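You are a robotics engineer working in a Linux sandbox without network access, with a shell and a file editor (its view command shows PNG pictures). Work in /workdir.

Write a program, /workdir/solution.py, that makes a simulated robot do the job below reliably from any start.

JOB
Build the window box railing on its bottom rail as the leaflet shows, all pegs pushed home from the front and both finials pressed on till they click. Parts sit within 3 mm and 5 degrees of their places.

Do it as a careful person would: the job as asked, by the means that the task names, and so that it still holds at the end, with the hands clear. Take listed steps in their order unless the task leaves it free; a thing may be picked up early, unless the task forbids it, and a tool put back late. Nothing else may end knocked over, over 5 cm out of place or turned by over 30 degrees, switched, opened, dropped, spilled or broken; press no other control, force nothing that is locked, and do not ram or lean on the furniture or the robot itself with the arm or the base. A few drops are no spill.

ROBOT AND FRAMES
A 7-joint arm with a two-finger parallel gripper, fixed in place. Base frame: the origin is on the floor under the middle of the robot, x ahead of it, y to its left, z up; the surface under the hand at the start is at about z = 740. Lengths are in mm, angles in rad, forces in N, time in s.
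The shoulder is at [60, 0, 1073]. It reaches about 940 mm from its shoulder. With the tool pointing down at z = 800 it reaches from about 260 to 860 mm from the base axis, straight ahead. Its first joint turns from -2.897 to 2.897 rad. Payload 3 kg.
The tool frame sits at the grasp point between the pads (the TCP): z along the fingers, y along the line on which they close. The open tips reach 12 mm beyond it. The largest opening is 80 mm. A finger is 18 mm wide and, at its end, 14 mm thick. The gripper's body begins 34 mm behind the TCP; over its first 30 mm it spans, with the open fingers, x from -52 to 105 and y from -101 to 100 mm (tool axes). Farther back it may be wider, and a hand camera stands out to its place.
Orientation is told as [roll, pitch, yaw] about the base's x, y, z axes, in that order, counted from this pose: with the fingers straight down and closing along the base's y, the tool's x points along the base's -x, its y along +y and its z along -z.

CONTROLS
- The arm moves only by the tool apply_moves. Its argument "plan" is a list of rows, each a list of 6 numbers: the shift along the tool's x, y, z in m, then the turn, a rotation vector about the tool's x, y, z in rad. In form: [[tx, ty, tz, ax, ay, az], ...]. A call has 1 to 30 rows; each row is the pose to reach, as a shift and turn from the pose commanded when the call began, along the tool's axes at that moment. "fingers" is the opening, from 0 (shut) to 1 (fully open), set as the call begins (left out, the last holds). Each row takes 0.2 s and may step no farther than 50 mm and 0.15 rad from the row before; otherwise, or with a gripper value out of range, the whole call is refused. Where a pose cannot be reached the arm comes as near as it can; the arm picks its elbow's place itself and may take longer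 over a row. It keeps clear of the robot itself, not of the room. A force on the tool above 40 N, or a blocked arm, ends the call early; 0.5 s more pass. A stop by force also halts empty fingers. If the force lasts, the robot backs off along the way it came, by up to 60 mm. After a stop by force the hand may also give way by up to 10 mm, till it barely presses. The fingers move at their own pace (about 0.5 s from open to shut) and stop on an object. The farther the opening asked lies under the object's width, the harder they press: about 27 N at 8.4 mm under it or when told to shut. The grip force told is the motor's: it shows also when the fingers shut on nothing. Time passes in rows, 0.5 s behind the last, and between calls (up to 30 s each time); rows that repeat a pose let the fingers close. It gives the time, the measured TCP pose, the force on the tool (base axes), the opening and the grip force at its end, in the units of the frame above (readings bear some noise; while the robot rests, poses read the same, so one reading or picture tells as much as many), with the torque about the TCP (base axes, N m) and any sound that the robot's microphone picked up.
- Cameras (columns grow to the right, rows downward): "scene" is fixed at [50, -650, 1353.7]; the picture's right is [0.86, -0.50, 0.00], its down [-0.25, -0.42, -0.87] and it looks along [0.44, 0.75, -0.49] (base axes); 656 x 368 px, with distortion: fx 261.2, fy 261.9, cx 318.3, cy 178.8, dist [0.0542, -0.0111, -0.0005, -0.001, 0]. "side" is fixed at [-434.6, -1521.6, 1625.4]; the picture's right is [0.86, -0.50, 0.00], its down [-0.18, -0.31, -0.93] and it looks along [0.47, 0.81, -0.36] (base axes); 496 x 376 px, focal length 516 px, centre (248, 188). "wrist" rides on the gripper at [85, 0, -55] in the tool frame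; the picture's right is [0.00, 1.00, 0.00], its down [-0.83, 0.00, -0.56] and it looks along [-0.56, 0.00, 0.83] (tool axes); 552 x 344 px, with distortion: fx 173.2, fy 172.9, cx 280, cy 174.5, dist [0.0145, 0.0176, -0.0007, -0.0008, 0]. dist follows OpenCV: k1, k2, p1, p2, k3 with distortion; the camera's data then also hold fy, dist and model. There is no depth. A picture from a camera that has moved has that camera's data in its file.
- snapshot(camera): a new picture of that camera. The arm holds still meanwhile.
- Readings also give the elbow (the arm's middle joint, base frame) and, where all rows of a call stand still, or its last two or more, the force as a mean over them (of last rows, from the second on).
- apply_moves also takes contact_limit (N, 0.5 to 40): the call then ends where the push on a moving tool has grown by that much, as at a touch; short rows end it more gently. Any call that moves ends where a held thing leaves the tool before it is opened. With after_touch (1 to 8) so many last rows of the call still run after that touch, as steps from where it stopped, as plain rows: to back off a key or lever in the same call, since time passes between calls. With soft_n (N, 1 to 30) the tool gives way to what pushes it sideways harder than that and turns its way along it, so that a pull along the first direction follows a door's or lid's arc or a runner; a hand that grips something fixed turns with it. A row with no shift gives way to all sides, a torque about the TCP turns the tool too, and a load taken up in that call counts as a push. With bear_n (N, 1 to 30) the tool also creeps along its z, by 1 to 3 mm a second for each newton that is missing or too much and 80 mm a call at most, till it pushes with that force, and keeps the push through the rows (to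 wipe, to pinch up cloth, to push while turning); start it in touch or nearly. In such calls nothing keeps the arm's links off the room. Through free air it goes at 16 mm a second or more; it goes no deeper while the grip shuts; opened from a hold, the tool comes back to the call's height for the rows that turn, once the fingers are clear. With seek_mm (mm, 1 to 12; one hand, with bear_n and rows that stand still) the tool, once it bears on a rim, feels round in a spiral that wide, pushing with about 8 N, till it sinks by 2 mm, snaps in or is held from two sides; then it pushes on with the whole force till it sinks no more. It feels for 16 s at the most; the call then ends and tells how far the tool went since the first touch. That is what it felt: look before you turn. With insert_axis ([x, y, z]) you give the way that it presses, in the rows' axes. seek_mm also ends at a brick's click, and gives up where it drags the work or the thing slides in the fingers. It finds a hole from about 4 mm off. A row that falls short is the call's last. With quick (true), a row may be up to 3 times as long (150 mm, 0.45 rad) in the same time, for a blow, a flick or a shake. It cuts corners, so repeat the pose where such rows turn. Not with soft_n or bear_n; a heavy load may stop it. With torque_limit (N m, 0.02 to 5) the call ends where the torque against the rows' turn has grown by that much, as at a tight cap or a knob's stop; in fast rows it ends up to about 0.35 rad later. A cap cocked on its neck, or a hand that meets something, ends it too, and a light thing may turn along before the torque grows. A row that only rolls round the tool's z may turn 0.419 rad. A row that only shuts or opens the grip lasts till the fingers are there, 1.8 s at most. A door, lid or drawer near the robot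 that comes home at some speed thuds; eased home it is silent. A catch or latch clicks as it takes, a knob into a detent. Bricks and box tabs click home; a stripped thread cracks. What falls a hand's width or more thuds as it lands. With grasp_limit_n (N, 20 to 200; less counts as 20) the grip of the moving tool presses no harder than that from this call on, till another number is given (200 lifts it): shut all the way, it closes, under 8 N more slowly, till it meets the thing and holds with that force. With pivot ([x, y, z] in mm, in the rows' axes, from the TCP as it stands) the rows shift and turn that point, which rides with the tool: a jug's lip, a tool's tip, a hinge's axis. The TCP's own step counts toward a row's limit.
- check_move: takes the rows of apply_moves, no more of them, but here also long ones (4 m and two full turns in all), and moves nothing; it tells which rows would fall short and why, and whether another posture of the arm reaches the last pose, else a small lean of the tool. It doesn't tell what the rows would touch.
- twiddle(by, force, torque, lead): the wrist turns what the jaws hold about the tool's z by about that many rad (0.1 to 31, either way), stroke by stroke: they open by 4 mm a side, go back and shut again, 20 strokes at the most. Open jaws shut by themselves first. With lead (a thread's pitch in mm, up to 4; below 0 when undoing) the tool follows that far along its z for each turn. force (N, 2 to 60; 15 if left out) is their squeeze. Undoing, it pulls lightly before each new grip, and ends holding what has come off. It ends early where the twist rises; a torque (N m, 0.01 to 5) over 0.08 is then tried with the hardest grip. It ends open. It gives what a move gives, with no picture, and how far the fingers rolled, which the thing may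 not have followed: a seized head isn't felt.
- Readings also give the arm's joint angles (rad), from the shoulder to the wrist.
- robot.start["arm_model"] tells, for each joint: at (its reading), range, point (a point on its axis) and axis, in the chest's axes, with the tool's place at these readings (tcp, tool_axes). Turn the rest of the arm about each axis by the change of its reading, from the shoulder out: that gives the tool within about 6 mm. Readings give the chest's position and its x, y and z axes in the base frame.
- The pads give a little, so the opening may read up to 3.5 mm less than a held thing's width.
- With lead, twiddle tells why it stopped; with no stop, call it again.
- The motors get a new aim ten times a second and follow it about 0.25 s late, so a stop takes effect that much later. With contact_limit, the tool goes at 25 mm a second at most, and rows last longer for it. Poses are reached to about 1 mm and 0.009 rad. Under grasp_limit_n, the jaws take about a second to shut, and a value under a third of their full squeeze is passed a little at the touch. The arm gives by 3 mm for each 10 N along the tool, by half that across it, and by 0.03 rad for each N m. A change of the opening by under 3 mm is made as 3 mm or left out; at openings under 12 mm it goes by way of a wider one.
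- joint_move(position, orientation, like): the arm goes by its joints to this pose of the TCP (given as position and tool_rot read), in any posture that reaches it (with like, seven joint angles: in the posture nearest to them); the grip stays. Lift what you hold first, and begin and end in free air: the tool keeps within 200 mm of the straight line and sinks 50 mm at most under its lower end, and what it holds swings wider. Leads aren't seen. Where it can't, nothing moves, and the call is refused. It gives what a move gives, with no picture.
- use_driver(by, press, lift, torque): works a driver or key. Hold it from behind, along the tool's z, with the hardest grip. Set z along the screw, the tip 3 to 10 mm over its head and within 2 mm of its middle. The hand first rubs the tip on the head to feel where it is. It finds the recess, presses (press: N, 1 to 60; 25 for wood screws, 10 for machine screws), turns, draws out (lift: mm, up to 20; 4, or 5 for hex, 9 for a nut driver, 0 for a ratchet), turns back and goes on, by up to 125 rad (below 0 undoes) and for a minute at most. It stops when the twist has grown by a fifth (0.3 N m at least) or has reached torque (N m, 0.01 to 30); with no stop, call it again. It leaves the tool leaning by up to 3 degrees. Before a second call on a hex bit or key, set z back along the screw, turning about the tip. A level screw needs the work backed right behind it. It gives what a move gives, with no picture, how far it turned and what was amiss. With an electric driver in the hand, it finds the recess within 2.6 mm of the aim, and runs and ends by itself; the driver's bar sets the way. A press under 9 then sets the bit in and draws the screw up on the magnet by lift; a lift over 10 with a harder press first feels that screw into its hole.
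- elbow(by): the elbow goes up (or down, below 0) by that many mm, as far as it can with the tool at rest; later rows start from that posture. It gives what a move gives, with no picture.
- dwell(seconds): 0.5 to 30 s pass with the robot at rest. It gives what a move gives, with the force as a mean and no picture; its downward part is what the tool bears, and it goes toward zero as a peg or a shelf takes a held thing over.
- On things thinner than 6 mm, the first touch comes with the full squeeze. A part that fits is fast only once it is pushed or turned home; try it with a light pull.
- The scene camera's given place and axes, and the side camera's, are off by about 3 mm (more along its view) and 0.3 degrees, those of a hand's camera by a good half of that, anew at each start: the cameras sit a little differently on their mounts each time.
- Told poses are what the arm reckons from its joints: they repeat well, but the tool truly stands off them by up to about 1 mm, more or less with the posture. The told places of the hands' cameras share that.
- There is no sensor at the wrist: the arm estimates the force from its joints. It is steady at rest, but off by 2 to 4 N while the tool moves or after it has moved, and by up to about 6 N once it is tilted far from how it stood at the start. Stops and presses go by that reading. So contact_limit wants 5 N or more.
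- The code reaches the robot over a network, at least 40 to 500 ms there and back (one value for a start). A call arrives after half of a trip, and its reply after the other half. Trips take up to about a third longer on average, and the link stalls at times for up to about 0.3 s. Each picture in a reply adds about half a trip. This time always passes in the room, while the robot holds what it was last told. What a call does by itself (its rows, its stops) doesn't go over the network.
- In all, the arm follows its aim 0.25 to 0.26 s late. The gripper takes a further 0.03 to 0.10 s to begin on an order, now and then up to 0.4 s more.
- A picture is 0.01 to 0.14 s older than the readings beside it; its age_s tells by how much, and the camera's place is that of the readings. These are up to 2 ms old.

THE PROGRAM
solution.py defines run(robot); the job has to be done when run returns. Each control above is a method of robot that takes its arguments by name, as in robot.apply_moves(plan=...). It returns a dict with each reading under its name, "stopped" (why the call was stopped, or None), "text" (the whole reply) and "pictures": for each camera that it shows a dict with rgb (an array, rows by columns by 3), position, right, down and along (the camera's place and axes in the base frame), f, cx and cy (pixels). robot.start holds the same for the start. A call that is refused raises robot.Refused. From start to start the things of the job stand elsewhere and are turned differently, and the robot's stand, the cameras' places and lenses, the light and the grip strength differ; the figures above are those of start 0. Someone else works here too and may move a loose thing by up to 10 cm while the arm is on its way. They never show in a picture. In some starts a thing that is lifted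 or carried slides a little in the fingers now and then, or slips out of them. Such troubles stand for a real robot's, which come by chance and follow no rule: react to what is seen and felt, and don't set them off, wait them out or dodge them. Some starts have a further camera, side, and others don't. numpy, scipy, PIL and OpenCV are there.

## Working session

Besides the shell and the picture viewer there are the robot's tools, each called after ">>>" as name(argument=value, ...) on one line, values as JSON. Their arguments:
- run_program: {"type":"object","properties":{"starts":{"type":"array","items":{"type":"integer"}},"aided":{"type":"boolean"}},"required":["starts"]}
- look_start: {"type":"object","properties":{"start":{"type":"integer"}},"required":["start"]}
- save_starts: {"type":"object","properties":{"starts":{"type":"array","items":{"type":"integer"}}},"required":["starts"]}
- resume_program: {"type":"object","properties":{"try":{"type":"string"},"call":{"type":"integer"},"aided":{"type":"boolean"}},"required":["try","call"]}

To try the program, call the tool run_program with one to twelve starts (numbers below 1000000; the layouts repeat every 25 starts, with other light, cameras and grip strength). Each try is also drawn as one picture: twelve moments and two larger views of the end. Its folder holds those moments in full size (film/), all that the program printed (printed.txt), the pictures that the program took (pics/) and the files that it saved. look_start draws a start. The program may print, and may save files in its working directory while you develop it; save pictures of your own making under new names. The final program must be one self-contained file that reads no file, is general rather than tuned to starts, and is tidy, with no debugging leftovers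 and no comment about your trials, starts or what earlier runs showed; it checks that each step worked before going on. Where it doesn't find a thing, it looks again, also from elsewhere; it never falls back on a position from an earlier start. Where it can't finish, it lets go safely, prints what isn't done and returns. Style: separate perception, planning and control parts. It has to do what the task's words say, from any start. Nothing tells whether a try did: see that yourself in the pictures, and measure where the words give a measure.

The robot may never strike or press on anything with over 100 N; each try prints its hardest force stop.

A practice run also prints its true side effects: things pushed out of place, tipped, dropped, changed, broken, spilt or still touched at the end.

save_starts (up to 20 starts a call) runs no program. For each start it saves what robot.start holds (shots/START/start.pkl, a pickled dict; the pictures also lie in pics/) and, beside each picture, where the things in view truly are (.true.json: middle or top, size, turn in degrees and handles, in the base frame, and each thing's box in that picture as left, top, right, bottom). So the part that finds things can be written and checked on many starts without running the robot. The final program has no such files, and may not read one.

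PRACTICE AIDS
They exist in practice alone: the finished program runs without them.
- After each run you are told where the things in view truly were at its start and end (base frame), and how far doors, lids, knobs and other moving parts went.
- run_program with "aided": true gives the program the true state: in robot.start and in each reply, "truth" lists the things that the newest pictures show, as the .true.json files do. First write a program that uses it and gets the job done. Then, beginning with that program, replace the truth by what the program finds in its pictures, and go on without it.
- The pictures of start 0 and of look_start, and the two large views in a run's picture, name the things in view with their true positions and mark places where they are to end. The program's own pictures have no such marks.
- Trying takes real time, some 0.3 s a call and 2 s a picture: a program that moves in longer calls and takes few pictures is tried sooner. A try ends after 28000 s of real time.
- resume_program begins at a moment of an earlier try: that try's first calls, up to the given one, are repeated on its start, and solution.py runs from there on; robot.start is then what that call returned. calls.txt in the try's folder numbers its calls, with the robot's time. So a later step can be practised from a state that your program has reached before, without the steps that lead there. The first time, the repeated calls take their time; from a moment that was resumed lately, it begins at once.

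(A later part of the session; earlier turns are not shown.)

```bash
cd /workdir; cat src/d_planning.py; cat dev/build.py dev/probe.py; python dev/build.py dev
```

```text
# ======================================================================================
# PLANNING
# ======================================================================================

class Kinematics:
    """The arm's forward and inverse kinematics, for whole stacks of postures at once."""

    def __init__(self, start, frame=np.eye(4)):
        model = start["arm_model"]
        chest = inverse(frame) @ pose(np.array(start["chest axes"]).T, start["chest position"])
        self.zero = np.array(model["at"])
        self.low, self.high = np.array(model["range"]).T
        self.points = place(chest, model["point"])
        self.axes = unit(np.array(model["axis"]) @ chest[:3, :3].T)
        tool_axes = Rotation.from_matrix(np.array(model["tool_axes"]).T).as_matrix()
        self.tool = chest @ pose(tool_axes, model["tcp"])
        self.skews = np.array([cross(np.eye(3), axis) for axis in self.axes])

    def chain(self, joints):
        """The tool's poses, and a point on each joint's axis with that axis."""
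        angles = (np.atleast_2d(joints) - self.zero)[..., None, None]
        turns = np.eye(3) + np.sin(angles) * self.skews + (1 - np.cos(angles)) * (self.skews @ self.skews)
        frames = pose(turns, self.points - (turns @ self.points[..., None])[..., 0])
        for k in range(1, 7):
            frames[:, k] = frames[:, k - 1] @ frames[:, k]
        points = (frames[..., :3, :3] @ self.points[..., None])[..., 0] + frames[..., :3, 3]
        axes = (frames[..., :3, :3] @ self.axes[..., None])[..., 0]
        return frames[:, 6] @ self.tool, points, axes

    def forward(self, joints):
        tools = self.chain(joints)[0]
        return tools if np.ndim(joints) > 1 else tools[0]

    def room(self, joints):
        """How far the joint nearest to the end of its range is from it."""
        return np.minimum(joints - self.low, self.high - joints).min(-1)

    def solve(self, targets, seeds, rounds=30, ease=0.0):
        """Postures near the seeds that reach the targets, and which of them do."""
        joints = np.array(np.broadcast_to(seeds, (len(targets), 7)), float)
        for count in range(rounds + 1):
            tools, points, axes = self.chain(joints)
            spin = Rotation.from_matrix(targets[:, :3, :3] @ tools[:, :3, :3].transpose(0, 2, 1))
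            error = np.c_[(targets[:, :3, 3] - tools[:, :3, 3]) / 400, spin.as_rotvec()]
            if count == rounds:
                return joints, np.linalg.norm(error, axis=1) < 2e-3
            columns = np.concatenate([cross(axes, tools[:, None, :3, 3] - points) / 400, axes], 2)
            push = np.maximum(0.5 - (joints - self.low), 0) - np.maximum(0.5 - (self.high - joints), 0)
            push *= ease * (count < rounds - 5)
            error -= (columns * push[..., None]).sum(1)
            free = np.clip(np.minimum(joints - self.low, self.high - joints) / 0.3, 0.02, 1)[..., None]
            gram = columns.transpose(0, 2, 1) @ (free * columns) + 5e-4 * np.eye(6)
            step = push + ((free * columns) @ np.linalg.solve(gram, error[..., None]))[..., 0]
            step /= np.maximum(1, abs(step).max(1, keepdims=True) / 0.45)
            joints = np.clip(joints + step, self.low, self.high)

    def seeds(self, targets):
        """For each target some postures, with the elbow up, to begin solving from."""
        first = np.array([(0, 0.2, 0, 2.0, roll, 1.2, spin) for roll in (-1.4, 0, 1.4) for spin in (-2.6, -0.8, 1.0)])
        ahead, aim = self.tool[:2, 3] - self.points[0, :2], targets[:, :2, 3] - self.points[0, :2]
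        bearing = self.zero[0] + np.angle((aim @ [1, 1j]) / (ahead @ [1, 1j]))
        return first + bearing[:, None, None] * np.eye(7)[0]

    def strain(self, joints):
        """How awkward postures are: near the ends of the ranges, or with the elbow swung out."""
        near = np.maximum(0.45 - np.minimum(joints - self.low, self.high - joints), 0)
        return (8 * (near ** 2).sum(-1) + 0.25 * joints[..., 2] ** 2 + 0.06 * joints[..., 4] ** 2
                + 2 * np.maximum(-0.5 - joints[..., 1], 0) + 2 * np.maximum(0.7 - joints[..., 3], 0))

    def links(self, joints):
        """The bulk of the forearm and wrist."""
        tools, points, axes = self.chain(joints)
        wrist, across, neck = points[:, 5], axes[:, 5], tools[:, :3, 3] - 207 * tools[:, :3, 2]
        starts = [points[:, 3], wrist - 60 * across, wrist, neck + 40 * tools[:, :3, 2]]
        ends = [wrist, wrist + 60 * across, neck, neck - 15 * tools[:, :3, 2]]
        return Boxes.rods(np.stack(starts, 1), np.stack(ends, 1), [65.0, 55.0, 50.0, 50.0])

    def stand(self):
        """The bulk of the arm's own foot and the plate under it."""
        shoulder = self.points[0]
        return Boxes.rods(np.array([shoulder - 600 * Z] * 2), np.array([shoulder, shoulder - 450 * Z]), [95.0, 150.0])


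@dataclass
class Holds(Table):
    """Grasps on a part at a given pose."""
    grasp: np.ndarray    # which of the kind's grasps
    tool: np.ndarray
    width: np.ndarray
    cost: np.ndarray
    joints: np.ndarray


@dataclass
class Transfer:
    """A part, a seat for it, and one grasp that serves at both ends; without a seat it is only taken up."""
    part: Part
    lift: np.ndarray     # the shift that takes the part out of where it lies
    cost: float
    pick: Holds
    put: Holds = None
    seat: Seat = None


STAND_OFF, LEAST_GAP, FINGER_PLAY = 50.0, 0.7, 4.5
FAR_AWAY = shift(z=-2000)


class Planner:
    """Finds grasps, postures and routes that keep the arm clear of everything it knows of."""

    def __init__(self, kinematics, parts, random):
        self.arm, self.parts, self.random = kinematics, parts, random
        self.shunned = []    # poses of the tool that have led to a setback
        self.fixed = FIXED_BOXES + kinematics.stand()

    def obstacles(self, but=None):
        """The bulk of everything but one part, the bench top first."""
        if not self.parts:
            return self.fixed + UNSEEN_BOXES
        return sum((part.kind.boxes.at(part.pose) for part in self.parts if part is not but), self.fixed)

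    def holds(self, grasps, symmetries, frame, travel, obstacles, among=slice(None), least=LEAST_GAP, backing=0.0):
        """The grasps on a part at a pose with which the hand can come, go, and shift by travel."""
        numbers = np.arange(len(grasps))[among]
        tools = (frame @ symmetries[:, None] @ grasps.tool[numbers]).reshape(-1, 4, 4)
        numbers = np.tile(numbers, len(symmetries))
        holds = Holds(numbers, tools, grasps.width[numbers], np.full(len(tools), 8.0), np.zeros((len(tools), 7)))
        holds = holds[tools[:, 2, 2] < 0.2]
        for back, share in ((0, 0), (0, 1), (1, 0), (0, 0.5), (0.6, 0), (0.3, 0)):
            tools = moved(holds.tool, share * travel + (back > 0) * backing) @ shift(z=-back * STAND_OFF)
            gap = hand_clearance(tools, holds.width + FINGER_PLAY * (holds.width > 0), obstacles, 8.0)
            holds.cost = np.minimum(holds.cost, gap)
            holds = holds[gap > least]
        holds.cost = 2.5 * np.exp(-holds.cost / 2) + grasps.cost[holds.grasp] / 2 + 0.6 * (1 + holds.tool[:, 2, 2])
        for tool in self.shunned if len(holds) else ():
            distance, angle = apart(tool, holds.tool)
            holds.cost += 1.5 * ((distance < 25) & (angle < 0.3))
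        return holds

    def reach(self, holds, travel, obstacles):
        """The holds that the arm can take and leave again, once for each posture that does it."""
        seeds = self.arm.seeds(holds.tool)
        holds = holds[np.repeat(np.arange(len(holds)), seeds.shape[1])]
        if len(holds):
            holds.joints, solved = self.arm.solve(holds.tool, seeds.reshape(-1, 7), 24, ease=0.5)
            holds = holds[solved & (self.arm.room(holds.joints) > 0.1)]
        for offset, back in ((0, 0), (travel, 0), (0, STAND_OFF)):
            if len(holds):
                joints, solved = self.arm.solve(moved(holds.tool, offset * np.ones(3)) @ shift(z=-back), holds.joints, 5)
                holds.cost = holds.cost + self.arm.strain(joints) / 3
                holds = holds[solved & (self.arm.room(joints) > 0.08) & (self.arm.links(joints).clearance(obstacles) > 8)]
        return holds

    def way_out(self, part):
        """A shift that takes a part out of where it lies without carrying anything along, or None."""
        for seat in HOLDERS.get(part.kind, []) + SEATS[part.kind]:
            if seat.holds(part):
                return -seat.way * (seat.depth + seat.hover - max(seat.misfit(part)[0], 0))
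        obstacles = self.obstacles(part)
        length = part.pose[:3, np.ptp(part.shape.vertices, axis=0).argmax()]
        for way in (Z, unit(Z + length), unit(Z - length), unit(Z + 4 * length), unit(Z - 4 * length)):
            path = part.kind.boxes.at(pose(position=np.outer(np.arange(0, 41, 5), way)) @ part.pose)
            gaps = np.array([path.clearance(obstacles[k:k + 1], 3.0) for k in range(len(obstacles))])
            if (gaps.min(1) > np.minimum(gaps[:, 0], 0) - 1.5).all():
                return 40 * way
        return None

    def pair(self, picks, puts, travels, obstacles):
        """The cheapest pick and put that share a grasp and that the arm can reach, or None."""
        def cheapest(holds):
            costs = np.full(1 + max(picks.grasp.max(initial=0), puts.grasp.max(initial=0)), np.inf)
            np.minimum.at(costs, holds.grasp, holds.cost)
            return costs

        bound, best = cheapest(picks) + cheapest(puts), None
        order = np.argsort(bound)[:np.isfinite(bound).sum()]
        for chunk in np.split(order, [8, 24, 56, 120, 250]):
            if not len(chunk) or (best and bound[chunk[0]] + 0.7 > best[0]):
                break
            pick, put = (self.reach(few_of_each(holds[np.isin(holds.grasp, chunk)]), travel, obstacles)
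                         for holds, travel in zip((picks, puts), travels))
            cost = pick.cost[:, None] + put.cost + 0.12 * np.linalg.norm(pick.joints[:, None] - put.joints, axis=2)
            cost[pick.grasp[:, None] != put.grasp] = np.inf
            if cost.min(initial=np.inf) < (best[0] if best else np.inf):
                row, column = np.unravel_index(cost.argmin(), cost.shape)
                best = cost.min(), pick[row], put[column]
        return best

    def seat_holds(self, part, seat, obstacles, among=slice(None)):
        return self.holds(part.kind.grasps, part.kind.symmetries, seat.backed(seat.short), seat.travel, obstacles, among)

    def picks(self, part, grasps=None):
        """The holds on a part where it lies, and the shift that lifts it out."""
        lift = self.way_out(part)
        among = slice(0) if lift is None else slice(None)
        return self.holds(grasps or part.kind.grasps, part.kind.symmetries, part.pose, Z if lift is None else lift,
                          self.obstacles(part), among), lift

    def direct(self, part, seats):
        """The best way to bring a part with a single grasp to the first of some seats that allows one, or None."""
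        (picks, lift), obstacles = self.picks(part), self.obstacles(part)
        for seat in seats if len(picks) else ():
            puts = self.seat_holds(part, seat, obstacles, np.unique(picks.grasp))
            if best := self.pair(picks, puts, (lift, seat.travel), obstacles):
                return Transfer(part, lift, *best, seat)
        return None

    def stations(self, part, count=150, lasting=False, as_it_is=False):
        """Free places to set a part down in, the roomiest and nearest first; lasting ones are out of the way."""
        kind, obstacles = part.kind, self.obstacles(part)[1:]
        rests = np.array([pose(part.pose[:3, :3])] if as_it_is else kind.rests[:2 if kind is POST else 1])
        poses = random_yaws(self.random, 4000) @ rests[self.random.integers(len(rests), size=4000)]
        poses[:, :2, 3] = self.random.uniform(BENCH_LOW, (BENCH_HIGH[0], 450), (len(poses), 2))
        poses[:, 2, 3] = -(poses[:, 2, :3] @ kind.shape.vertices.T).min(1)
        corners = kind.shape.bounds.vertices @ poses[:, :2, :3].transpose(0, 2, 1) + poses[:, None, :2, 3]
        rim = np.minimum(corners - BENCH_LOW, BENCH_HIGH - corners).min((1, 2))
        gap = np.minimum(kind.boxes.at(poses).clearance(obstacles + WORKROOM if lasting else obstacles, 60.0), rim + 5)
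        cost = np.linalg.norm(poses[:, :2, 3] - part.pose[:2, 3], axis=1) / 8 - gap
        free = [Seat(poses[k]) for k in np.argsort(cost) if gap[k] > 18][:count]
        holders = [seat for seat in HOLDERS.get(kind, [])
                   if all(np.linalg.norm((other.pose - seat.pose)[:2, 3]) > 25 for other in self.parts if other is not part)
                   and (apart(seat.pose, part.pose)[0] > 6 or seat.misfit(part)[2] > 3 * DEG)]
        return free[:count // 2] + holders + free[count // 2:] if kind is POST else holders + free

    def by_station(self, part, seats):
        """The first half of a way to one of some seats on which the part is set down and taken anew."""
        (picks, lift), obstacles, found = self.picks(part), self.obstacles(part), []
        ends = [self.seat_holds(part, seat, obstacles) for seat in seats]
        onward = np.unique(np.concatenate([puts.grasp for puts in ends]))
        for station in self.stations(part) if len(picks) and len(onward) else ():
            puts = self.seat_holds(part, station, obstacles, np.unique(picks.grasp))
            again = self.seat_holds(part, station, obstacles, onward) if len(puts) else puts
            first = len(again) and self.pair(picks, puts, (lift, station.travel), obstacles)
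            seconds = [self.pair(again, last, (station.travel, seat.travel), obstacles)
                       for seat, last in zip(seats, ends) if first]
            if any(seconds):
                cost = first[0] + min(second[0] for second in seconds if second)
                found.append(Transfer(part, lift, cost, *first[1:], station))
                if len(found) == 4:
                    break
        return min(found, key=lambda transfer: transfer.cost, default=None)

    @contextmanager
    def imagining(self, poses):
        """Plan for a while as if some parts had other poses."""
        real = {part: part.pose for part in poses}
        for part, frame in poses.items():
            part.pose = frame
        try:
            yield
        finally:
            for part, frame in real.items():
                part.pose = frame

    def loose_near(self, frames, distance):
        """The loose parts of the kit that come within a distance of some poses, the nearest first."""
        spots = np.array(frames)[:, :3, 3]
        nearness = {part: np.linalg.norm(place(part.pose, part.shape.bounds.points)[:, None] - spots, axis=2).min()
                    for part in self.parts if not part.built and part.kind is not LEAFLET}
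        return [part for part in sorted(nearness, key=nearness.get) if nearness[part] < distance]

    def take_up(self, part, grasps=None):
        """The best way just to take a part up, or None."""
        picks, lift = self.picks(part, grasps)
        best = self.best_hold(picks, lift, self.obstacles(part)) if len(picks) else None
        return best and Transfer(part, lift, best.cost, best)

    def aside(self, part):
        """A way to get a part to where it is out of the way, or None."""
        return (self.direct(part, self.stations(part, 40, lasting=True)) or self.take_up(part)
                or (part.kind.rough and self.take_up(part, part.kind.rough)))

    def pick_cost(self, part):
        """The cost of the best hold on a part where it lies; infinite where there is none."""
        return getattr(self.take_up(part), "cost", np.inf)

    def seat_cost(self, part, seat):
        """The cost of the best hold on a part in a seat, with the press that follows; infinite where there is none."""
        obstacles = self.obstacles(part)
        holds = [self.best_hold(self.seat_holds(part, seat, obstacles), seat.travel, obstacles)]
        holds += [self.press(part, seat, seat.short)] if seat.fast else []
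        return sum(hold.cost if hold else np.inf for hold in holds)

    def clearing(self, part, seat, worth):
        """A way to set aside a loose part that makes another dearer to take or to put in its seat, or None."""
        for frame, cost in ((seat.pose, lambda: self.seat_cost(part, seat)), (part.pose, lambda: self.pick_cost(part))):
            before = cost()
            for other in self.loose_near([frame], 140) if before > worth else ():
                with self.imagining({} if other is part else {other: FAR_AWAY}):
                    gain = min(before, 99) - cost()
                if gain > worth and (transfer := self.aside(other)):
                    return transfer
        return None

    def in_good_time(self, part, seat):
        """A way to set aside a loose part that would be hard to take once another is in its seat, or None."""
        near = self.loose_near([seat.pose], 140 + np.ptp(part.shape.vertices[:, 1]) / 2)
        for other in (other for other in near if other is not part):
            rest = {loose: FAR_AWAY for loose in self.loose_near([other.pose], np.inf) if loose is not other}
            with self.imagining(rest | {part: seat.pose}):
                later = self.pick_cost(other)
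            with self.imagining(rest):
                harder = later > 3 and later >= self.pick_cost(other) + 1.5
            if harder and (transfer := self.aside(other)):
                return transfer
        return None

    def next_transfer(self, kind, seat):
        """What to move next so that a part of a kind gets to a seat, or None."""
        def cheapest(way):
            return min(filter(None, map(way, loose)), key=lambda transfer: transfer.cost, default=None)

        loose = [part for part in self.parts if part.kind is kind and not part.built]
        if best := cheapest(lambda part: self.direct(part, [seat])):
            return self.clearing(best.part, seat, 2.5) or self.in_good_time(best.part, seat) or best
        return (cheapest(lambda part: self.clearing(part, seat, 20.0)) or cheapest(lambda part: self.by_station(part, [seat]))
                or cheapest(lambda part: self.clearing(part, seat, 0.2)) or cheapest(self.aside))

    def best_hold(self, holds, travel, obstacles, joints=None):
        """The cheapest of some holds, for an arm that may come from a given posture, or None."""
        for batch in np.split(np.argsort(holds.cost), [30, 100]):
            if len(found := self.reach(holds[batch[::1 + len(batch) // 200]], travel, obstacles)):
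                way = 0 if joints is None else np.linalg.norm(found.joints - joints, axis=1)
                return found[np.argmin(found.cost + 0.15 * way)]
        return None

    def put(self, part, grip, width, seat, joints):
        """How to bring a part to a seat with the grip that the hand has on it, or None."""
        grasp, obstacles = Grasps(inverse(grip)[None], np.array([width]), np.zeros(1)), self.obstacles(part)
        holds = self.holds(grasp, part.kind.symmetries, seat.backed(seat.short), seat.travel, obstacles, least=-1.0)
        return self.best_hold(holds, seat.travel, obstacles, joints)

    def set_down(self, part, grip, width, joints):
        """A free place for the part in the hand and how to bring it there, or None."""
        for lasting, as_it_is in ((True, False), (False, False), (False, True)):
            for station in self.stations(part, 60, lasting, as_it_is):
                if put := self.put(part, grip, width, station, joints):
                    return station, put
        return None

    def press(self, part, seat, distance, joints=None):
        """How to press a part home over a distance with the shut fingertips, or None."""
        obstacles, symmetries = self.obstacles(part), part.kind.symmetries[::-(-len(part.kind.symmetries) // 18)]
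        travel = -(distance + seat.hover) * seat.way
        holds = self.holds(part.kind.presses, symmetries, seat.pose, travel, obstacles, backing=travel)
        return self.best_hold(holds, travel, obstacles, joints)

    def vantage(self, target, distance, elevation, azimuth, joints):
        """A posture from which the wrist camera looks at a point about as asked, or None."""
        changes = np.array(list(itertools.product((0, 40, 80), (0, -10, 10, -20), (0, -15, 15, -35, 35))))
        tools = np.array([viewpoint(target, *(change + (distance, elevation, azimuth))) for change in changes])
        blank = np.zeros(len(tools), int)
        holds = Holds(blank, tools, blank, abs(changes) @ (0.012, 0.04, 0.03), np.zeros((len(tools), 7)))
        obstacles = self.obstacles()
        return self.best_hold(holds[hand_clearance(tools, WIDEST, obstacles, 25.0) > 20], np.zeros(3), obstacles, joints)

    def opening(self, tool, width, part):
        """How wide to open round a part: wide enough to be sure of it, as far as there is room."""
        openings = width + np.arange(14, FINGER_PLAY - 0.1, -0.5)
        frames, obstacles = between(tool, tool @ shift(z=-30), np.linspace(0, 1, 4)), self.obstacles(part)
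        gaps = np.array([min(FINGER_BOXES.at(jaw).clearance(obstacles[1:]).min() for jaw in jaws(frames, opening))
                         for opening in openings])
        return openings[np.argmax(np.minimum(gaps, (openings - width) / 3))]

    def posture(self, tool, near):
        return self.arm.solve(tool[None], near, 10)[0][0]

    def in_line(self, start, tool, joints):
        """Whether a pose is so near that the arm can go straight to it, in the posture that it has."""
        distance, angle = apart(self.arm.forward(start), tool)
        return distance < 14 and angle < 0.12 and abs(self.posture(tool, joints) - start).max() < 0.5

    def route(self, start, goal, opening, load=None, but=None):
        """A way between two postures: up in a straight line, across through some postures, and down.

        load is the bulk of what the hand carries, in the tool's frame. Gives the postures of the
        way across, or None.
        """
        obstacles, ends = self.obstacles(but), np.array([start, goal])
        tools = self.arm.forward(ends)

        def gaps(frames, most):
            gap = hand_clearance(frames, opening, obstacles, most)
            return gap if load is None else np.minimum(gap, load.at(frames).clearance(obstacles, most))

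        def ladder(tool, joints):
            """The postures on a straight way up from one, as far as it is free, and their heights."""
            best = []
            for way in unit([Z, 2 * Z - tool[:3, 2], Z - tool[:3, 2], Z - X, Z + X, 0.3 * Z - tool[:3, 2]]):
                frames = pose(position=np.outer(np.arange(0, 400, 8.0), way)) @ tool
                postures, solved = self.arm.solve(frames, joints, 14)
                gap = gaps(frames, 3.0)
                free = np.cumprod(solved & (self.arm.room(postures) > 0.05) & (gap > min(gap[0], 2.0) - 0.7))
                best = max(best, postures[:max(1, free.sum()):4], key=len)
                if tool[2, 3] + 32 * way[2] * (len(best) - 1) > 360:
                    break
            return best, self.arm.forward(best)[:, 2, 3]

        ladders = [ladder(tool, joints) for tool, joints in zip(tools, ends)]
        bulges = np.array([(0, 0, 0), (-100, 0, 0), (0, 0, 90), (-90, 0, 130), (0, 0, 200)])
        for margin, height in itertools.product((25.0, 10.0, 4.0), tools[:, 2, 3].min() + np.arange(0, 400, 32)):
            raised = np.array([postures[(heights[:-1] < height - 1).sum()] for postures, heights in ladders])
            tops = self.arm.forward(raised)
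            for bulge in bulges if gaps(tops, margin).min() >= margin else ():
                share = np.linspace(0, 1, max(2 + 2 * bulge.any(), 2 + int(np.ptp(raised, axis=0).max() / 0.7)))[:, None]
                postures = raised[0] + share * (raised[1] - raised[0])
                frames = self.arm.forward(postures)
                frames[:, :3, 3] = tops[0, :3, 3] + share * np.diff(tops[:, :3, 3], axis=0) + np.sin(np.pi * share) * bulge
                bent, solved = self.arm.solve(frames, postures, 10)
                postures = np.where((solved & (self.arm.room(bent) > 0.05))[:, None], bent, postures)
                path = np.concatenate([np.linspace(a, b, 20) for a, b in zip(postures, postures[1:])])
                if gaps(self.arm.forward(path), margin).min() >= margin and self.arm.links(path).clearance(obstacles).min() > 8:
                    return postures
        return None


def few_of_each(holds, count=5):
    """The cheapest few holds for each grasp."""
    holds = holds[np.lexsort((holds.cost, holds.grasp))]
    return holds[np.arange(len(holds)) - np.searchsorted(holds.grasp, holds.grasp) < count]


def settled_grasp(kind, grasp, opening):
    """The grasp that a rough one has become, told by the opening that the fingers have stopped at."""
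    fitting = kind.grasps.tool[abs(kind.grasps.width - 0.7 - opening) < 2.2]
    if not len(fitting):
        return grasp
    tools = (kind.symmetries[:, None] @ fitting).reshape(-1, 4, 4)
    distance, angle = apart(grasp, tools)
    return tools[np.argmin(distance + 40 * angle)]


def viewpoint(target, distance, elevation, azimuth):
    """The tool's pose from which the wrist camera looks at a point; at azimuth 0 it looks to the back."""
    tilt = turn(azimuth * DEG * Z) @ turn((elevation - 56) * DEG * Y) @ TOOL_DOWN
    camera = tilt @ CAMERA
    return moved(tilt, np.array(target) - camera[:3, 3] - distance * camera[:3, 2])


import sys,glob
s=''.join(open(f).read() for f in sorted(glob.glob('/workdir/src/*.py')))
mode=sys.argv[1] if len(sys.argv)>1 else 'dev'
if mode!='final':
    s="import os\nos.environ['OMP_NUM_THREADS']=os.environ['OPENBLAS_NUM_THREADS']='1'\n"+s+open('/workdir/dev/probe.py').read()
    s+={'dev':'def MAIN(b): b.build()\n','survey':'def MAIN(b): b.find_bench()\n'}.get(mode) or open(mode).read()
open('/workdir/solution.py','w').write(s.rstrip('\n')+'\n')


# ---- dev probe
import builtins,pickle,time,traceback,os
np.set_printoptions(precision=3,suppress=True,linewidth=250)
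_LOG=open('log.txt','w'); _T0=time.time(); _N=[0,0]
def print(*a): builtins.print(*[round(float(x),2) if isinstance(x,(float,np.floating)) else tuple(round(float(y),2) for y in x) if isinstance(x,tuple) else x for x in a],file=_LOG,flush=True)
class _Proxy:
    def __init__(s,r): s._r=r; s.start=r.start; s.Refused=r.Refused
    def __getattr__(s,n):
        def f(**k):
            _N[0]+=1
            try: r=getattr(s._r,n)(**k)
            except s._r.Refused as e: print('  #',_N[0],n,'REFUSED',str(e)[:300]); raise
            if n=='snapshot':
                b=s.b; c=k['camera']; p=dict(r['pictures'][c]); cv2.imwrite(f's{_N[0]:04d}.jpg',p.pop('rgb')[:,:,::-1],[1,96,cv2.IMWRITE_JPEG_SAMPLING_FACTOR,cv2.IMWRITE_JPEG_SAMPLING_FACTOR_444])
                pickle.dump(dict(pic=p,cam=c,reading={a:v for a,v in b.arm.reading.items() if a!='pictures'},frame=b.arm.frame,mount=b.arm.mount,truth=r.get('truth'),parts=[(q.kind.name,q.pose,q.built,q is b.held) for q in b.scene.parts]),open(f's{_N[0]:04d}.pkl','wb'))
                print('  #',_N[0],'snap')
            else:
                ex={a:v for a,v in r.items() if a not in('stopped','text','time','position','tool_rot','force','ft_torque','gripper_width','gripper_force','joint angles','elbow','chest position','chest axes','pictures','truth') and 'joints allow' not in a and 'stopped' not in a and 'mean' not in a}
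                print('  #',_N[0],n[:5],r['time'],{a:(len(v) if a=='plan' else round(v,2)) for a,v in k.items() if a not in('position','orientation','like')},place(inverse(s.b.arm.frame),r['position']).round(1),'F',(np.array(r['force'])@s.b.arm.frame[:3,:3]).round(),'w',r['gripper_width'],('dq',np.abs(np.array(r['joint angles'])-k['like']).max().round(2)) [1] if 'like' in k else '',(r['stopped'] or '').replace('the force on the tool changed by as much as was asked; the commanded pose now lies on the ro','CONTACT')[:110].split('CONTACT')[0],ex or '')
            return r
        return f
_upd=Scene.update
def _update(self,views):
    _upd(self,views); _N[1]+=1
    print('UPDATE',[(p.kind.name[:4],p.pose[:3,3].round().astype(int).tolist()) for p in self.parts if not p.built],'missing',[k.name for k in KINDS if self.missing(k)])
    if _N[1]==1: pickle.dump((_P.b.arm.frame,[(p.kind.name,p.pose) for p in self.parts]),open('lay.pkl','wb'))
Scene.update=_update
def run(robot):
    global _P
    _P=_Proxy(robot); b=_P.b=Builder(_P)
    try: MAIN(b)
    except Exception: print(traceback.format_exc()); builtins.print(traceback.format_exc()[-300:])
    print('END',round(time.time()-_T0),'cpu',round(time.process_time()))
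```

>>> run_program(starts=[1,6,10,3], aided=true)

```text
start 1: the program ran to its end; ended at 2129 s after 1101 calls; force stops 1, the hardest at 41 N; side effects: none; picture: runs/009_start1/film.png
truly, at the start (base frame, mm): heart board middle [-14.0, 672.0, 824.0], turned -45.0 degrees; fir board middle [-64.0, 721.0, 824.0], turned -45.0 degrees; heart board middle [-22.0, 764.0, 824.0], turned -45.0 degrees; fir board middle [28.0, 714.0, 824.0], turned -45.0 degrees; heart board middle [113.0, 799.0, 824.0], turned -45.0 degrees; fir board middle [70.0, 757.0, 824.0], turned -45.0 degrees; heart board middle [21.0, 806.0, 824.0], turned -45.0 degrees; railing post middle [290.0, 418.0, 792.0], turned -135.0 degrees; peg middle [458.0, 323.0, 760.0], turned -45.0 degrees; peg middle [484.0, 298.0, 760.0], turned -45.0 degrees; railing post middle [653.0, 465.0, 757.0], turned 53.0 degrees; peg middle [509.0, 272.0, 760.0], turned -45.0 degrees; peg middle [535.0, 247.0, 760.0], turned -45.0 degrees; top rail middle [194.0, 456.0, 767.0], turned -45.0 degrees; finial middle [309.0, 242.0, 764.0], turned -74.0 degrees; finial middle [421.0, 178.0, 764.0], turned -77.0 degrees
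truly, at the end (base frame, mm): heart board middle [412.0, 458.0, 858.0], turned -45.0 degrees; fir board middle [304.0, 566.0, 858.0], turned -45.0 degrees; heart board middle [340.0, 530.0, 858.0], turned -45.0 degrees; fir board middle [376.0, 494.0, 858.0], turned -45.0 degrees; heart board middle [195.0, 674.0, 858.0], turned -45.0 degrees; fir board middle [231.0, 638.0, 858.0], turned -45.0 degrees; heart board middle [267.0, 602.0, 858.0], turned -45.0 degrees; railing post middle [163.0, 707.0, 869.0], turned 135.0 degrees; peg middle [93.0, 716.0, 747.0], turned 154.0 degrees; peg middle [438.0, 417.0, 784.0], turned -45.0 degrees; railing post middle [446.0, 425.0, 869.0], turned 135.0 degrees; peg middle [157.0, 701.0, 939.0], turned -45.0 degrees; peg middle [156.0, 700.0, 784.0], turned -45.0 degrees; top rail middle [304.0, 566.0, 941.0], turned -45.0 degrees; finial middle [309.0, 242.0, 764.0], turned -74.0 degrees; finial middle [421.0, 178.0, 764.0], turned -77.0 degrees
: b.build()
                 ~~~~~~~^^
  File "solution.py", line 2034, in build
    self.fill(kind, seat)
    ~~~~~~~~~^^^^^^^^^^^^
  File "solution.py", line 2028, in fill
    raise Setback(f"the {kind.name} could not be put in its place")
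<run_path>.Setback: the peg could not be put in its place

start 6: the program ran to its end; ended at 1705 s after 1026 calls; force stops 6, the hardest at 44 N; side effects: none; picture: runs/009_start6/film.png
truly, at the start (base frame, mm): heart board middle [415.0, 485.0, 824.0], turned -90.0 degrees; fir board middle [415.0, 555.0, 824.0], turned -90.0 degrees; heart board middle [475.0, 555.0, 824.0], turned -90.0 degrees; fir board middle [475.0, 485.0, 824.0], turned -90.0 degrees; heart board middle [595.0, 485.0, 824.0], turned -90.0 degrees; fir board middle [535.0, 485.0, 824.0], turned -90.0 degrees; heart board middle [535.0, 555.0, 824.0], turned -90.0 degrees; railing post middle [491.0, 141.0, 757.0], turned 172.0 degrees; peg middle [502.0, -96.0, 760.0], turned -90.0 degrees; peg middle [502.0, -132.0, 760.0], turned -90.0 degrees; railing post middle [332.0, -175.0, 757.0], turned -138.0 degrees; peg middle [502.0, -168.0, 760.0], turned -90.0 degrees; peg middle [502.0, -204.0, 760.0], turned -90.0 degrees; top rail middle [410.0, 185.0, 767.0], turned -90.0 degrees; finial middle [337.0, -60.0, 764.0], turned -55.0 degrees; finial middle [420.0, -92.0, 764.0], turned -95.0 degrees
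truly, at the end (base frame, mm): heart board middle [565.0, 32.0, 858.0], turned -90.0 degrees; fir board middle [565.0, 287.0, 858.0], turned -90.0 degrees; heart board middle [565.0, 236.0, 858.0], turned -90.0 degrees; fir board middle [565.0, 83.0, 858.0], turned -90.0 degrees; heart board middle [565.0, 337.0, 858.0], turned -90.0 degrees; fir board middle [565.0, 185.0, 858.0], turned 90.0 degrees; heart board middle [565.0, 133.0, 858.0], turned -90.0 degrees; railing post middle [565.0, -15.0, 869.0], turned 90.0 degrees; peg middle [555.0, 385.0, 785.0], turned -88.0 degrees; peg middle [555.0, 385.0, 939.0], turned -90.0 degrees; railing post middle [565.0, 385.0, 869.0], turned 90.0 degrees; peg middle [555.0, -15.0, 939.0], turned -90.0 degrees; peg middle [555.0, -16.0, 784.0], turned -90.0 degrees; top rail middle [565.0, 185.0, 941.0], turned -90.0 degrees; finial middle [565.0, -15.0, 980.0], turned 138.0 degrees; finial middle [565.0, 385.0, 980.0], turned -65.0 degrees

start 10: the program ran to its end; ended at 2419 s after 1797 calls; force stops 10, the hardest at 48 N; side effects: none; picture: runs/009_start10/film.png
truly, at the start (base frame, mm): heart board middle [365.0, 485.0, 824.0], turned -90.0 degrees; fir board middle [365.0, 555.0, 824.0], turned -90.0 degrees; heart board middle [425.0, 555.0, 824.0], turned -90.0 degrees; fir board middle [425.0, 485.0, 824.0], turned -90.0 degrees; heart board middle [545.0, 485.0, 824.0], turned -90.0 degrees; fir board middle [485.0, 485.0, 824.0], turned -90.0 degrees; heart board middle [485.0, 555.0, 824.0], turned -90.0 degrees; railing post middle [470.0, -3.0, 840.0], turned -15.0 degrees; peg middle [452.0, -96.0, 760.0], turned -90.0 degrees; peg middle [452.0, -132.0, 760.0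], turned -90.0 degrees; railing post middle [564.0, 145.0, 840.0], turned 50.0 degrees; peg middle [452.0, -168.0, 760.0], turned -90.0 degrees; peg middle [452.0, -204.0, 760.0], turned -90.0 degrees; top rail middle [347.0, 195.0, 767.0], turned 81.0 degrees; finial middle [339.0, -77.0, 764.0], turned -74.0 degrees; finial middle [276.0, -195.0, 764.0], turned -56.0 degrees
truly, at the end (base frame, mm): heart board middle [515.0, 32.0, 858.0], turned -90.0 degrees; fir board middle [515.0, 185.0, 858.0], turned -90.0 degrees; heart board middle [515.0, 134.0, 858.0], turned -90.0 degrees; fir board middle [515.0, 287.0, 858.0], turned 90.0 degrees; heart board middle [515.0, 338.0, 858.0], turned 90.0 degrees; fir board middle [515.0, 83.0, 858.0], turned -90.0 degrees; heart board middle [515.0, 236.0, 858.0], turned -90.0 degrees; railing post middle [515.0, -15.0, 869.0], turned -90.0 degrees; peg middle [506.0, -15.0, 939.0], turned -90.0 degrees; peg middle [505.0, 385.0, 939.0], turned -90.0 degrees; railing post middle [515.0, 385.0, 869.0], turned 90.0 degrees; peg middle [505.0, -15.0, 784.0], turned -90.0 degrees; peg middle [505.0, 385.0, 784.0], turned -90.0 degrees; top rail middle [515.0, 185.0, 941.0], turned 90.0 degrees; finial middle [515.0, -15.0, 980.0], turned -60.0 degrees; finial middle [515.0, 385.0, 980.0], turned 17.0 degrees

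start 3: the program ran to its end; ended at 836 s after 582 calls; force stops 4, the hardest at 46 N; side effects: none; picture: runs/009_start3/film.png
truly, at the start (base frame, mm): heart board middle [21.0, 636.0, 824.0], turned -45.0 degrees; fir board middle [-28.0, 686.0, 824.0], turned -45.0 degrees; heart board middle [14.0, 728.0, 824.0], turned -45.0 degrees; fir board middle [64.0, 679.0, 824.0], turned -45.0 degrees; heart board middle [148.0, 764.0, 824.0], turned -45.0 degrees; fir board middle [106.0, 721.0, 824.0], turned -45.0 degrees; heart board middle [57.0, 771.0, 824.0], turned -45.0 degrees; railing post middle [378.0, 400.0, 840.0], turned 132.0 degrees; peg middle [494.0, 287.0, 760.0], turned -45.0 degrees; peg middle [519.0, 262.0, 760.0], turned -45.0 degrees; railing post middle [664.0, 506.0, 757.0], turned -106.0 degrees; peg middle [545.0, 237.0, 760.0], turned -45.0 degrees; peg middle [570.0, 211.0, 760.0], turned -45.0 degrees; top rail middle [230.0, 421.0, 767.0], turned -45.0 degrees; finial middle [425.0, 358.0, 764.0], turned -59.0 degrees; finial middle [431.0, 219.0, 764.0], turned -64.0 degrees
truly, at the end (base frame, mm): heart board middle [448.0, 422.0, 858.0], turned -45.0 degrees; fir board middle [339.0, 531.0, 858.0], turned -45.0 degrees; heart board middle [375.0, 494.0, 858.0], turned -45.0 degrees; fir board middle [411.0, 458.0, 858.0], turned -45.0 degrees; heart board middle [231.0, 639.0, 858.0], turned -45.0 degrees; fir board middle [267.0, 603.0, 858.0], turned -45.0 degrees; heart board middle [304.0, 566.0, 858.0], turned -45.0 degrees; railing post middle [198.0, 672.0, 869.0], turned 135.0 degrees; peg middle [191.0, 664.0, 784.0], turned -45.0 degrees; peg middle [191.0, 665.0, 939.0],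 turned -45.0 degrees; railing post middle [481.0, 389.0, 869.0], turned 135.0 degrees; peg middle [475.0, 382.0, 939.0], turned -44.0 degrees; peg middle [474.0, 382.0, 784.0], turned -45.0 degrees; top rail middle [340.0, 530.0, 941.0], turned -45.0 degrees; finial middle [198.0, 672.0, 980.0], turned 70.0 degrees; finial middle [481.0, 389.0, 980.0], turned -50.0 degrees
```

```bash
cd /workdir; grep -v '^  #' runs/009_start3/log.txt | cut -c1-220
```

```text
bench 0.76 [339.312 530.572 738.509   0.      0.      0.786] [-1.155 -1.105 -0.428 -0.003  0.002  0.   ]
UPDATE [('leaf', [185, 82, 0]), ('hear', [-150, 300, 84]), ('fir ', [-150, 370, 84]), ('fir ', [-90, 300, 84]), ('hear', [-90, 370, 84]), ('fir ', [-30, 300, 84]), ('hear', [-30, 370, 84]), ('hear', [30, 300, 83]), ('top
transfer post [ -64.949 -119.173  100.78 ] [  0.  200.  129.5] 0.5
confirm [ 0.229  0.961  1.401 -0.007 -0.007 -0.008] (0.97, 0.79, 3245.0)
grip [ 0.34  -0.074  0.122  0.006 -0.002 -0.001] (0.94, 0.74, 6513.0)
grip [-0.759 -0.086  0.747 -0.003  0.003  0.   ] (0.99, 0.74, 6401.0)
put (0.0, 0.0) 1.1
placed [-0.737 -1.972 -1.323  0.007  0.004  0.007]
transfer post [ 211.984 -246.354   16.964] [   0.  -200.   129.5] 2.4
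confirm [ 0.192  0.136 -0.122  0.001 -0.003  0.032] (0.96, 0.88, 8752.0)
grip [-0.216  0.094 -0.062  0.001 -0.008 -0.001] (0.44, 0.69, 14700.0)
grip [-0.115 -0.19   0.571  0.001 -0.004 -0.003] (0.87, 0.7, 14762.0)
put (0.0, 0.0) 2.1
placed [-1.761 -0.553  1.78   0.    -0.022  0.014]
transfer peg [ -62.488 -281.253   20.964] [ -9.5 200.   45. ] 1.9
confirm [ 0.375  0.433 -0.808  0.001 -0.008  0.004] (1.0, 0.93, 1009.0)
grip [ 2.376 -0.24  -1.315  0.003  0.05  -0.005] (0.76, 0.79, 1944.0)
grip [ 0.024 -0.073  0.2    0.001 -0.001 -0.001] (0.49, 0.89, 1947.0)
put (0.0, 0.0) 19.0
grip [ 0.056  0.022  0.018 -0.     0.002  0.002] (0.48, 0.91, 1942.0)
put (0.0, 0.0) 18.9
grip [-0.091  0.066  0.    -0.001  0.003  0.002] (0.49, 0.92, 1953.0)
put (1.0, 0.0) 0.6
placed [-1.959 -0.405 -0.381  0.    -0.021  0.052]
press 10 -1.3 0
press 20 -3.5 0
press 30 -5.4 0
press 38 -6.1 0
pressed (0.28, 0.85, 0.01)
transfer finial [ -61.369 -182.914   24.577] [ 156.038 -235.161   24.   ] 0.6
confirm [ 0.482 -0.386 -0.387  0.004  0.018  0.   ] (0.98, 0.8, 1579.0)
grip [-0.012 -0.095  0.346  0.001 -0.007  0.001] (0.93, 0.76, 3611.0)
grip [-0.097 -0.149  0.545  0.002  0.     0.001] (0.92, 0.73, 3621.0)
put (0.0, 0.0) -0.4
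placed [ 0.03   0.642  1.367 -0.006 -0.003  0.003]
transfer peg [ -62.533 -389.35    20.606] [  -9.5 -200.    45. ] 1.7
confirm [-0.572  0.134  0.457 -0.004  0.011  0.009] (1.0, 0.91, 552.0)
grip [-0.101  0.004 -0.072 -0.    -0.019 -0.   ] (0.7, 0.67, 759.0)
grip [ 0.136  0.002  0.513 -0.     0.007 -0.   ] (0.99, 0.77, 756.0)
put (0.0, 0.0) -0.4
placed [-0.325 -0.042 -0.174  0.    -0.031 -0.007]
press 10 -0.7 0
press 20 -3.6 0
press 30 -5.2 0
press 38 -6.1 0
pressed (-0.81, 0.12, 0.0)
transfer heart board [-150.148  300.216   84.019] [   0. -153.  118.] 0.4
confirm [ 0.696 -0.333 -0.461 -0.022 -0.002 -0.014] (1.0, 0.95, 1323.0)
grip [-0.275 -0.232 -0.02   0.002 -0.007 -0.002] (0.87, 0.85, 2604.0)
grip [ 0.027 -0.01  -0.129 -0.    -0.005  0.   ] (0.71, 0.77, 1543.0)
put (0.0, 0.0) -0.4
placed [ 0.115 -0.1   -0.297 -0.001  0.003  0.004]
transfer heart board [-89.778 370.171  83.871] [  0. -51. 118.] 0.5
confirm [ 0.416 -0.32   0.172  0.008  0.     0.   ] (1.0, 0.94, 1112.0)
grip [-0.243 -0.211  0.077  0.003  0.002 -0.003] (0.86, 0.82, 2312.0)
grip [ 0.13  -0.103 -0.112 -0.001  0.003 -0.001] (0.97, 0.89, 2615.0)
put (0.0, 0.0) -0.0
placed [ 0.771 -0.997  0.707 -0.005  0.004  0.002]
transfer heart board [-29.838 370.317  83.784] [  0.  51. 118.] 0.5
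confirm [ 1.411 -0.148 -0.575  0.004 -0.002  0.009] (1.0, 0.96, 1091.0)
grip [-0.454 -0.191 -0.703  0.001 -0.003 -0.002] (0.85, 0.8, 2379.0)
grip [ 0.131 -0.129 -0.107  0.     0.009 -0.002] (0.98, 0.78, 2651.0)
put (0.0, 0.0) 0.1
placed [ 0.3   -1.209  0.471  0.    -0.001 -0.001]
transfer heart board [ 30.207 299.973  83.118] [  0. 153. 118.] 0.8
confirm [-0.017 -0.182  0.679 -0.003  0.     0.008] (0.98, 0.92, 989.0)
grip [ 0.247  0.183 -0.022 -0.002  0.005  0.001] (0.86, 0.84, 2238.0)
grip [-0.294 -0.067  0.172  0.001 -0.004 -0.   ] (0.71, 0.9, 2101.0)
put (0.0, 0.0) -0.0
placed [-0.097  0.147  0.734 -0.015 -0.002 -0.001]
transfer fir board [-89.959 299.974  83.893] [   0. -102.  118.] 0.5
confirm [ 0.351 -0.199  1.062  0.001  0.003 -0.006] (1.0, 0.93, 1187.0)
grip [ 0.05  -0.255  0.554  0.005  0.005 -0.003] (0.83, 0.79, 2382.0)
grip [ 0.054 -0.066 -0.188 -0.001  0.001 -0.   ] (0.76, 0.86, 1911.0)
put (0.0, 0.0) 0.6
placed [ 0.19  -0.29   1.437  0.008  0.    -0.004]
transfer fir board [-149.998  369.831   83.954] [  0.   0. 118.] 0.4
confirm [ 0.711 -0.805  0.588  0.     0.006  0.005] (1.0, 0.96, 1304.0)
grip [-0.198 -0.19  -0.075  0.001 -0.007 -0.002] (0.75, 0.91, 2560.0)
grip [ 0.073 -0.132  0.165  0.001  0.    -0.001] (0.76, 0.85, 1926.0)
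put (0.0, 0.0) 0.6
placed [ 0.173 -0.448  1.215  0.01   0.001  0.   ]
transfer fir board [-30.202 299.771  84.019] [  0. 102. 118.] 0.5
confirm [ 0.143 -0.094  0.316 -0.001  0.006 -0.002] (1.0, 0.92, 972.0)
grip [-0.058 -0.179  0.012  0.001 -0.    -0.001] (0.7, 0.89, 2205.0)
grip [-0.121 -0.209  0.085  0.002  0.002 -0.001] (0.64, 0.78, 2009.0)
put (0.0, 0.0) 0.4
placed [ 0.113 -0.252  1.402  0.005  0.004  0.003]
transfer top rail [-154.935   -0.037   26.759] [  0.   0. 200.] 0.2
confirm [ 0.255  0.941 -0.149 -0.    -0.009  0.   ] (0.97, 0.93, 23842.0)
grip [ 0.    -0.246  0.061 -0.     0.002 -0.004] (0.85, 0.84, 50958.0)
grip [ 0.006  0.036  0.004  0.    -0.001  0.003] (0.84, 0.83, 51244.0)
put (0.0, 0.0) 0.7
placed [ 0.867  0.427  0.365 -0.     0.001 -0.001]
transfer peg [ -62.515 -317.33    21.049] [ -9.5 200.  200. ] 1.3
confirm [-0.763  0.172  0.749 -0.002  0.02  -0.003] (1.0, 0.94, 751.0)
grip [ 0.109 -0.006  0.529  0.    -0.006 -0.   ] (0.94, 0.93, 1167.0)
grip [ 0.125  0.082  0.534 -0.    -0.006 -0.002] (1.0, 0.87, 1171.0)
put (0.0, 0.0) -0.1
placed [ 0.504 -0.307 -0.719 -0.001 -0.019  0.012]
press 10 -5.0 0
press 20 -5.2 0
press 30 -5.7 0
press 38 -6.0 0
pressed (-1.48, 0.26, 0.01)
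transfer peg [ -62.493 -353.396   20.838] [  -9.5 -200.   200. ] 0.6
confirm [-0.981  0.102  0.857  0.001  0.012  0.007] (1.0, 0.9, 816.0)
grip [-0.016  0.051  0.612 -0.     0.006 -0.001] (0.98, 0.82, 1287.0)
grip [-0.244 -0.077  0.11   0.    -0.004  0.001] (1.0, 0.8, 1276.0)
put (0.0, 0.0) -0.9
placed [ 1.19  -0.194 -0.175  0.001  0.001  0.001]
press 10 -4.3 0
press 20 -5.1 0
press 30 -5.4 0
press 38 -5.7 0
pressed (-0.9, 0.89, 0.01)
transfer finial [ 156.297 -235.748   25.367] [  0.  200.  239.5] 0.3
confirm [ 0.04  -0.207 -0.054  0.008  0.005  0.   ] (0.99, 0.85, 1561.0)
grip [-0.343  0.008  0.954  0.    -0.001  0.   ] (0.9, 0.83, 3656.0)
grip [-0.547  0.003 -0.154  0.     0.004  0.   ] (0.91, 0.86, 3660.0)
put (0.0, 0.0) 2.1
placed [-0.094  0.17   2.474 -0.001  0.002 -0.   ]
press 10 3.3 0
press 20 2.9 0
press 30 2.1 0
press 38 2.5 0
pressed (0.38, 1.17, 0.0)
transfer finial [-155.633 -284.671   23.98 ] [   0.  -200.   239.5] 0.2
confirm [ 0.205  1.213 -1.056  0.003  0.005 -0.006] (0.98, 0.85, 1894.0)
grip [ 1.442  0.17   0.072 -0.004 -0.059 -0.001] (0.93, 0.75, 4288.0)
grip [-0.162  0.009 -0.211 -0.    -0.005  0.   ] (0.97, 0.83, 4263.0)
put (0.0, 0.0) 0.2
placed [-0.228  0.197 -0.072 -0.006 -0.006  0.007]
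press 10 2.7 0
press 20 2.7 0
press 30 2.6 0
press 38 2.4 0
SETBACK the arm was stopped: None
UPDATE [('fini', [0, -200, 241]), ('leaf', [222, 78, 0])] missing []
press 10 2.5 0
press 20 2.3 0
press 30 2.1 0
press 38 2.5 0
pressed (0.73, 0.58, 0.01)
final post True (-0.03, 1.55, 0.02) (0.98, 0.89, 3410.0)
final post True (1.08, 1.42, 0.02) (1.0, 0.84, 3628.0)
final peg True (-0.68, 0.44, 0.02) (0.99, 0.89, 262.0)
final peg True (-0.33, 0.61, 0.02) (1.0, 0.89, 613.0)
final heart board True (-0.34, 0.57, 0.05) (0.88, 0.55, 5702.0)
final heart board True (-0.46, 0.7, 0.04) (0.91, 0.62, 4646.0)
final heart board True (-0.75, 0.37, 0.06) (0.97, 0.7, 3712.0)
final heart board True (-1.25, 0.87, 0.01) (0.97, 0.79, 3254.0)
final fir board True (7.47, 0.61, 0.01) (0.88, 0.91, 5553.0)
final fir board True (7.08, 0.94, 0.0) (0.9, 0.87, 4067.0)
final fir board True (7.29, 0.88, 0.01) (0.89, 0.91, 3379.0)
final top rail True (0.78, 1.92, 0.0) (1.0, 0.82, 25630.0)
final peg True (-1.27, 0.61, 0.02) (0.99, 0.91, 539.0)
final peg True (-1.25, 0.6, 0.01) (1.0, 0.91, 399.0)
final finial True (0.59, 1.54, 0.02) (1.0, 0.84, 2468.0)
final finial True (0.73, 1.25, 0.02) (0.99, 0.83, 1862.0)
END 702 cpu 88
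```

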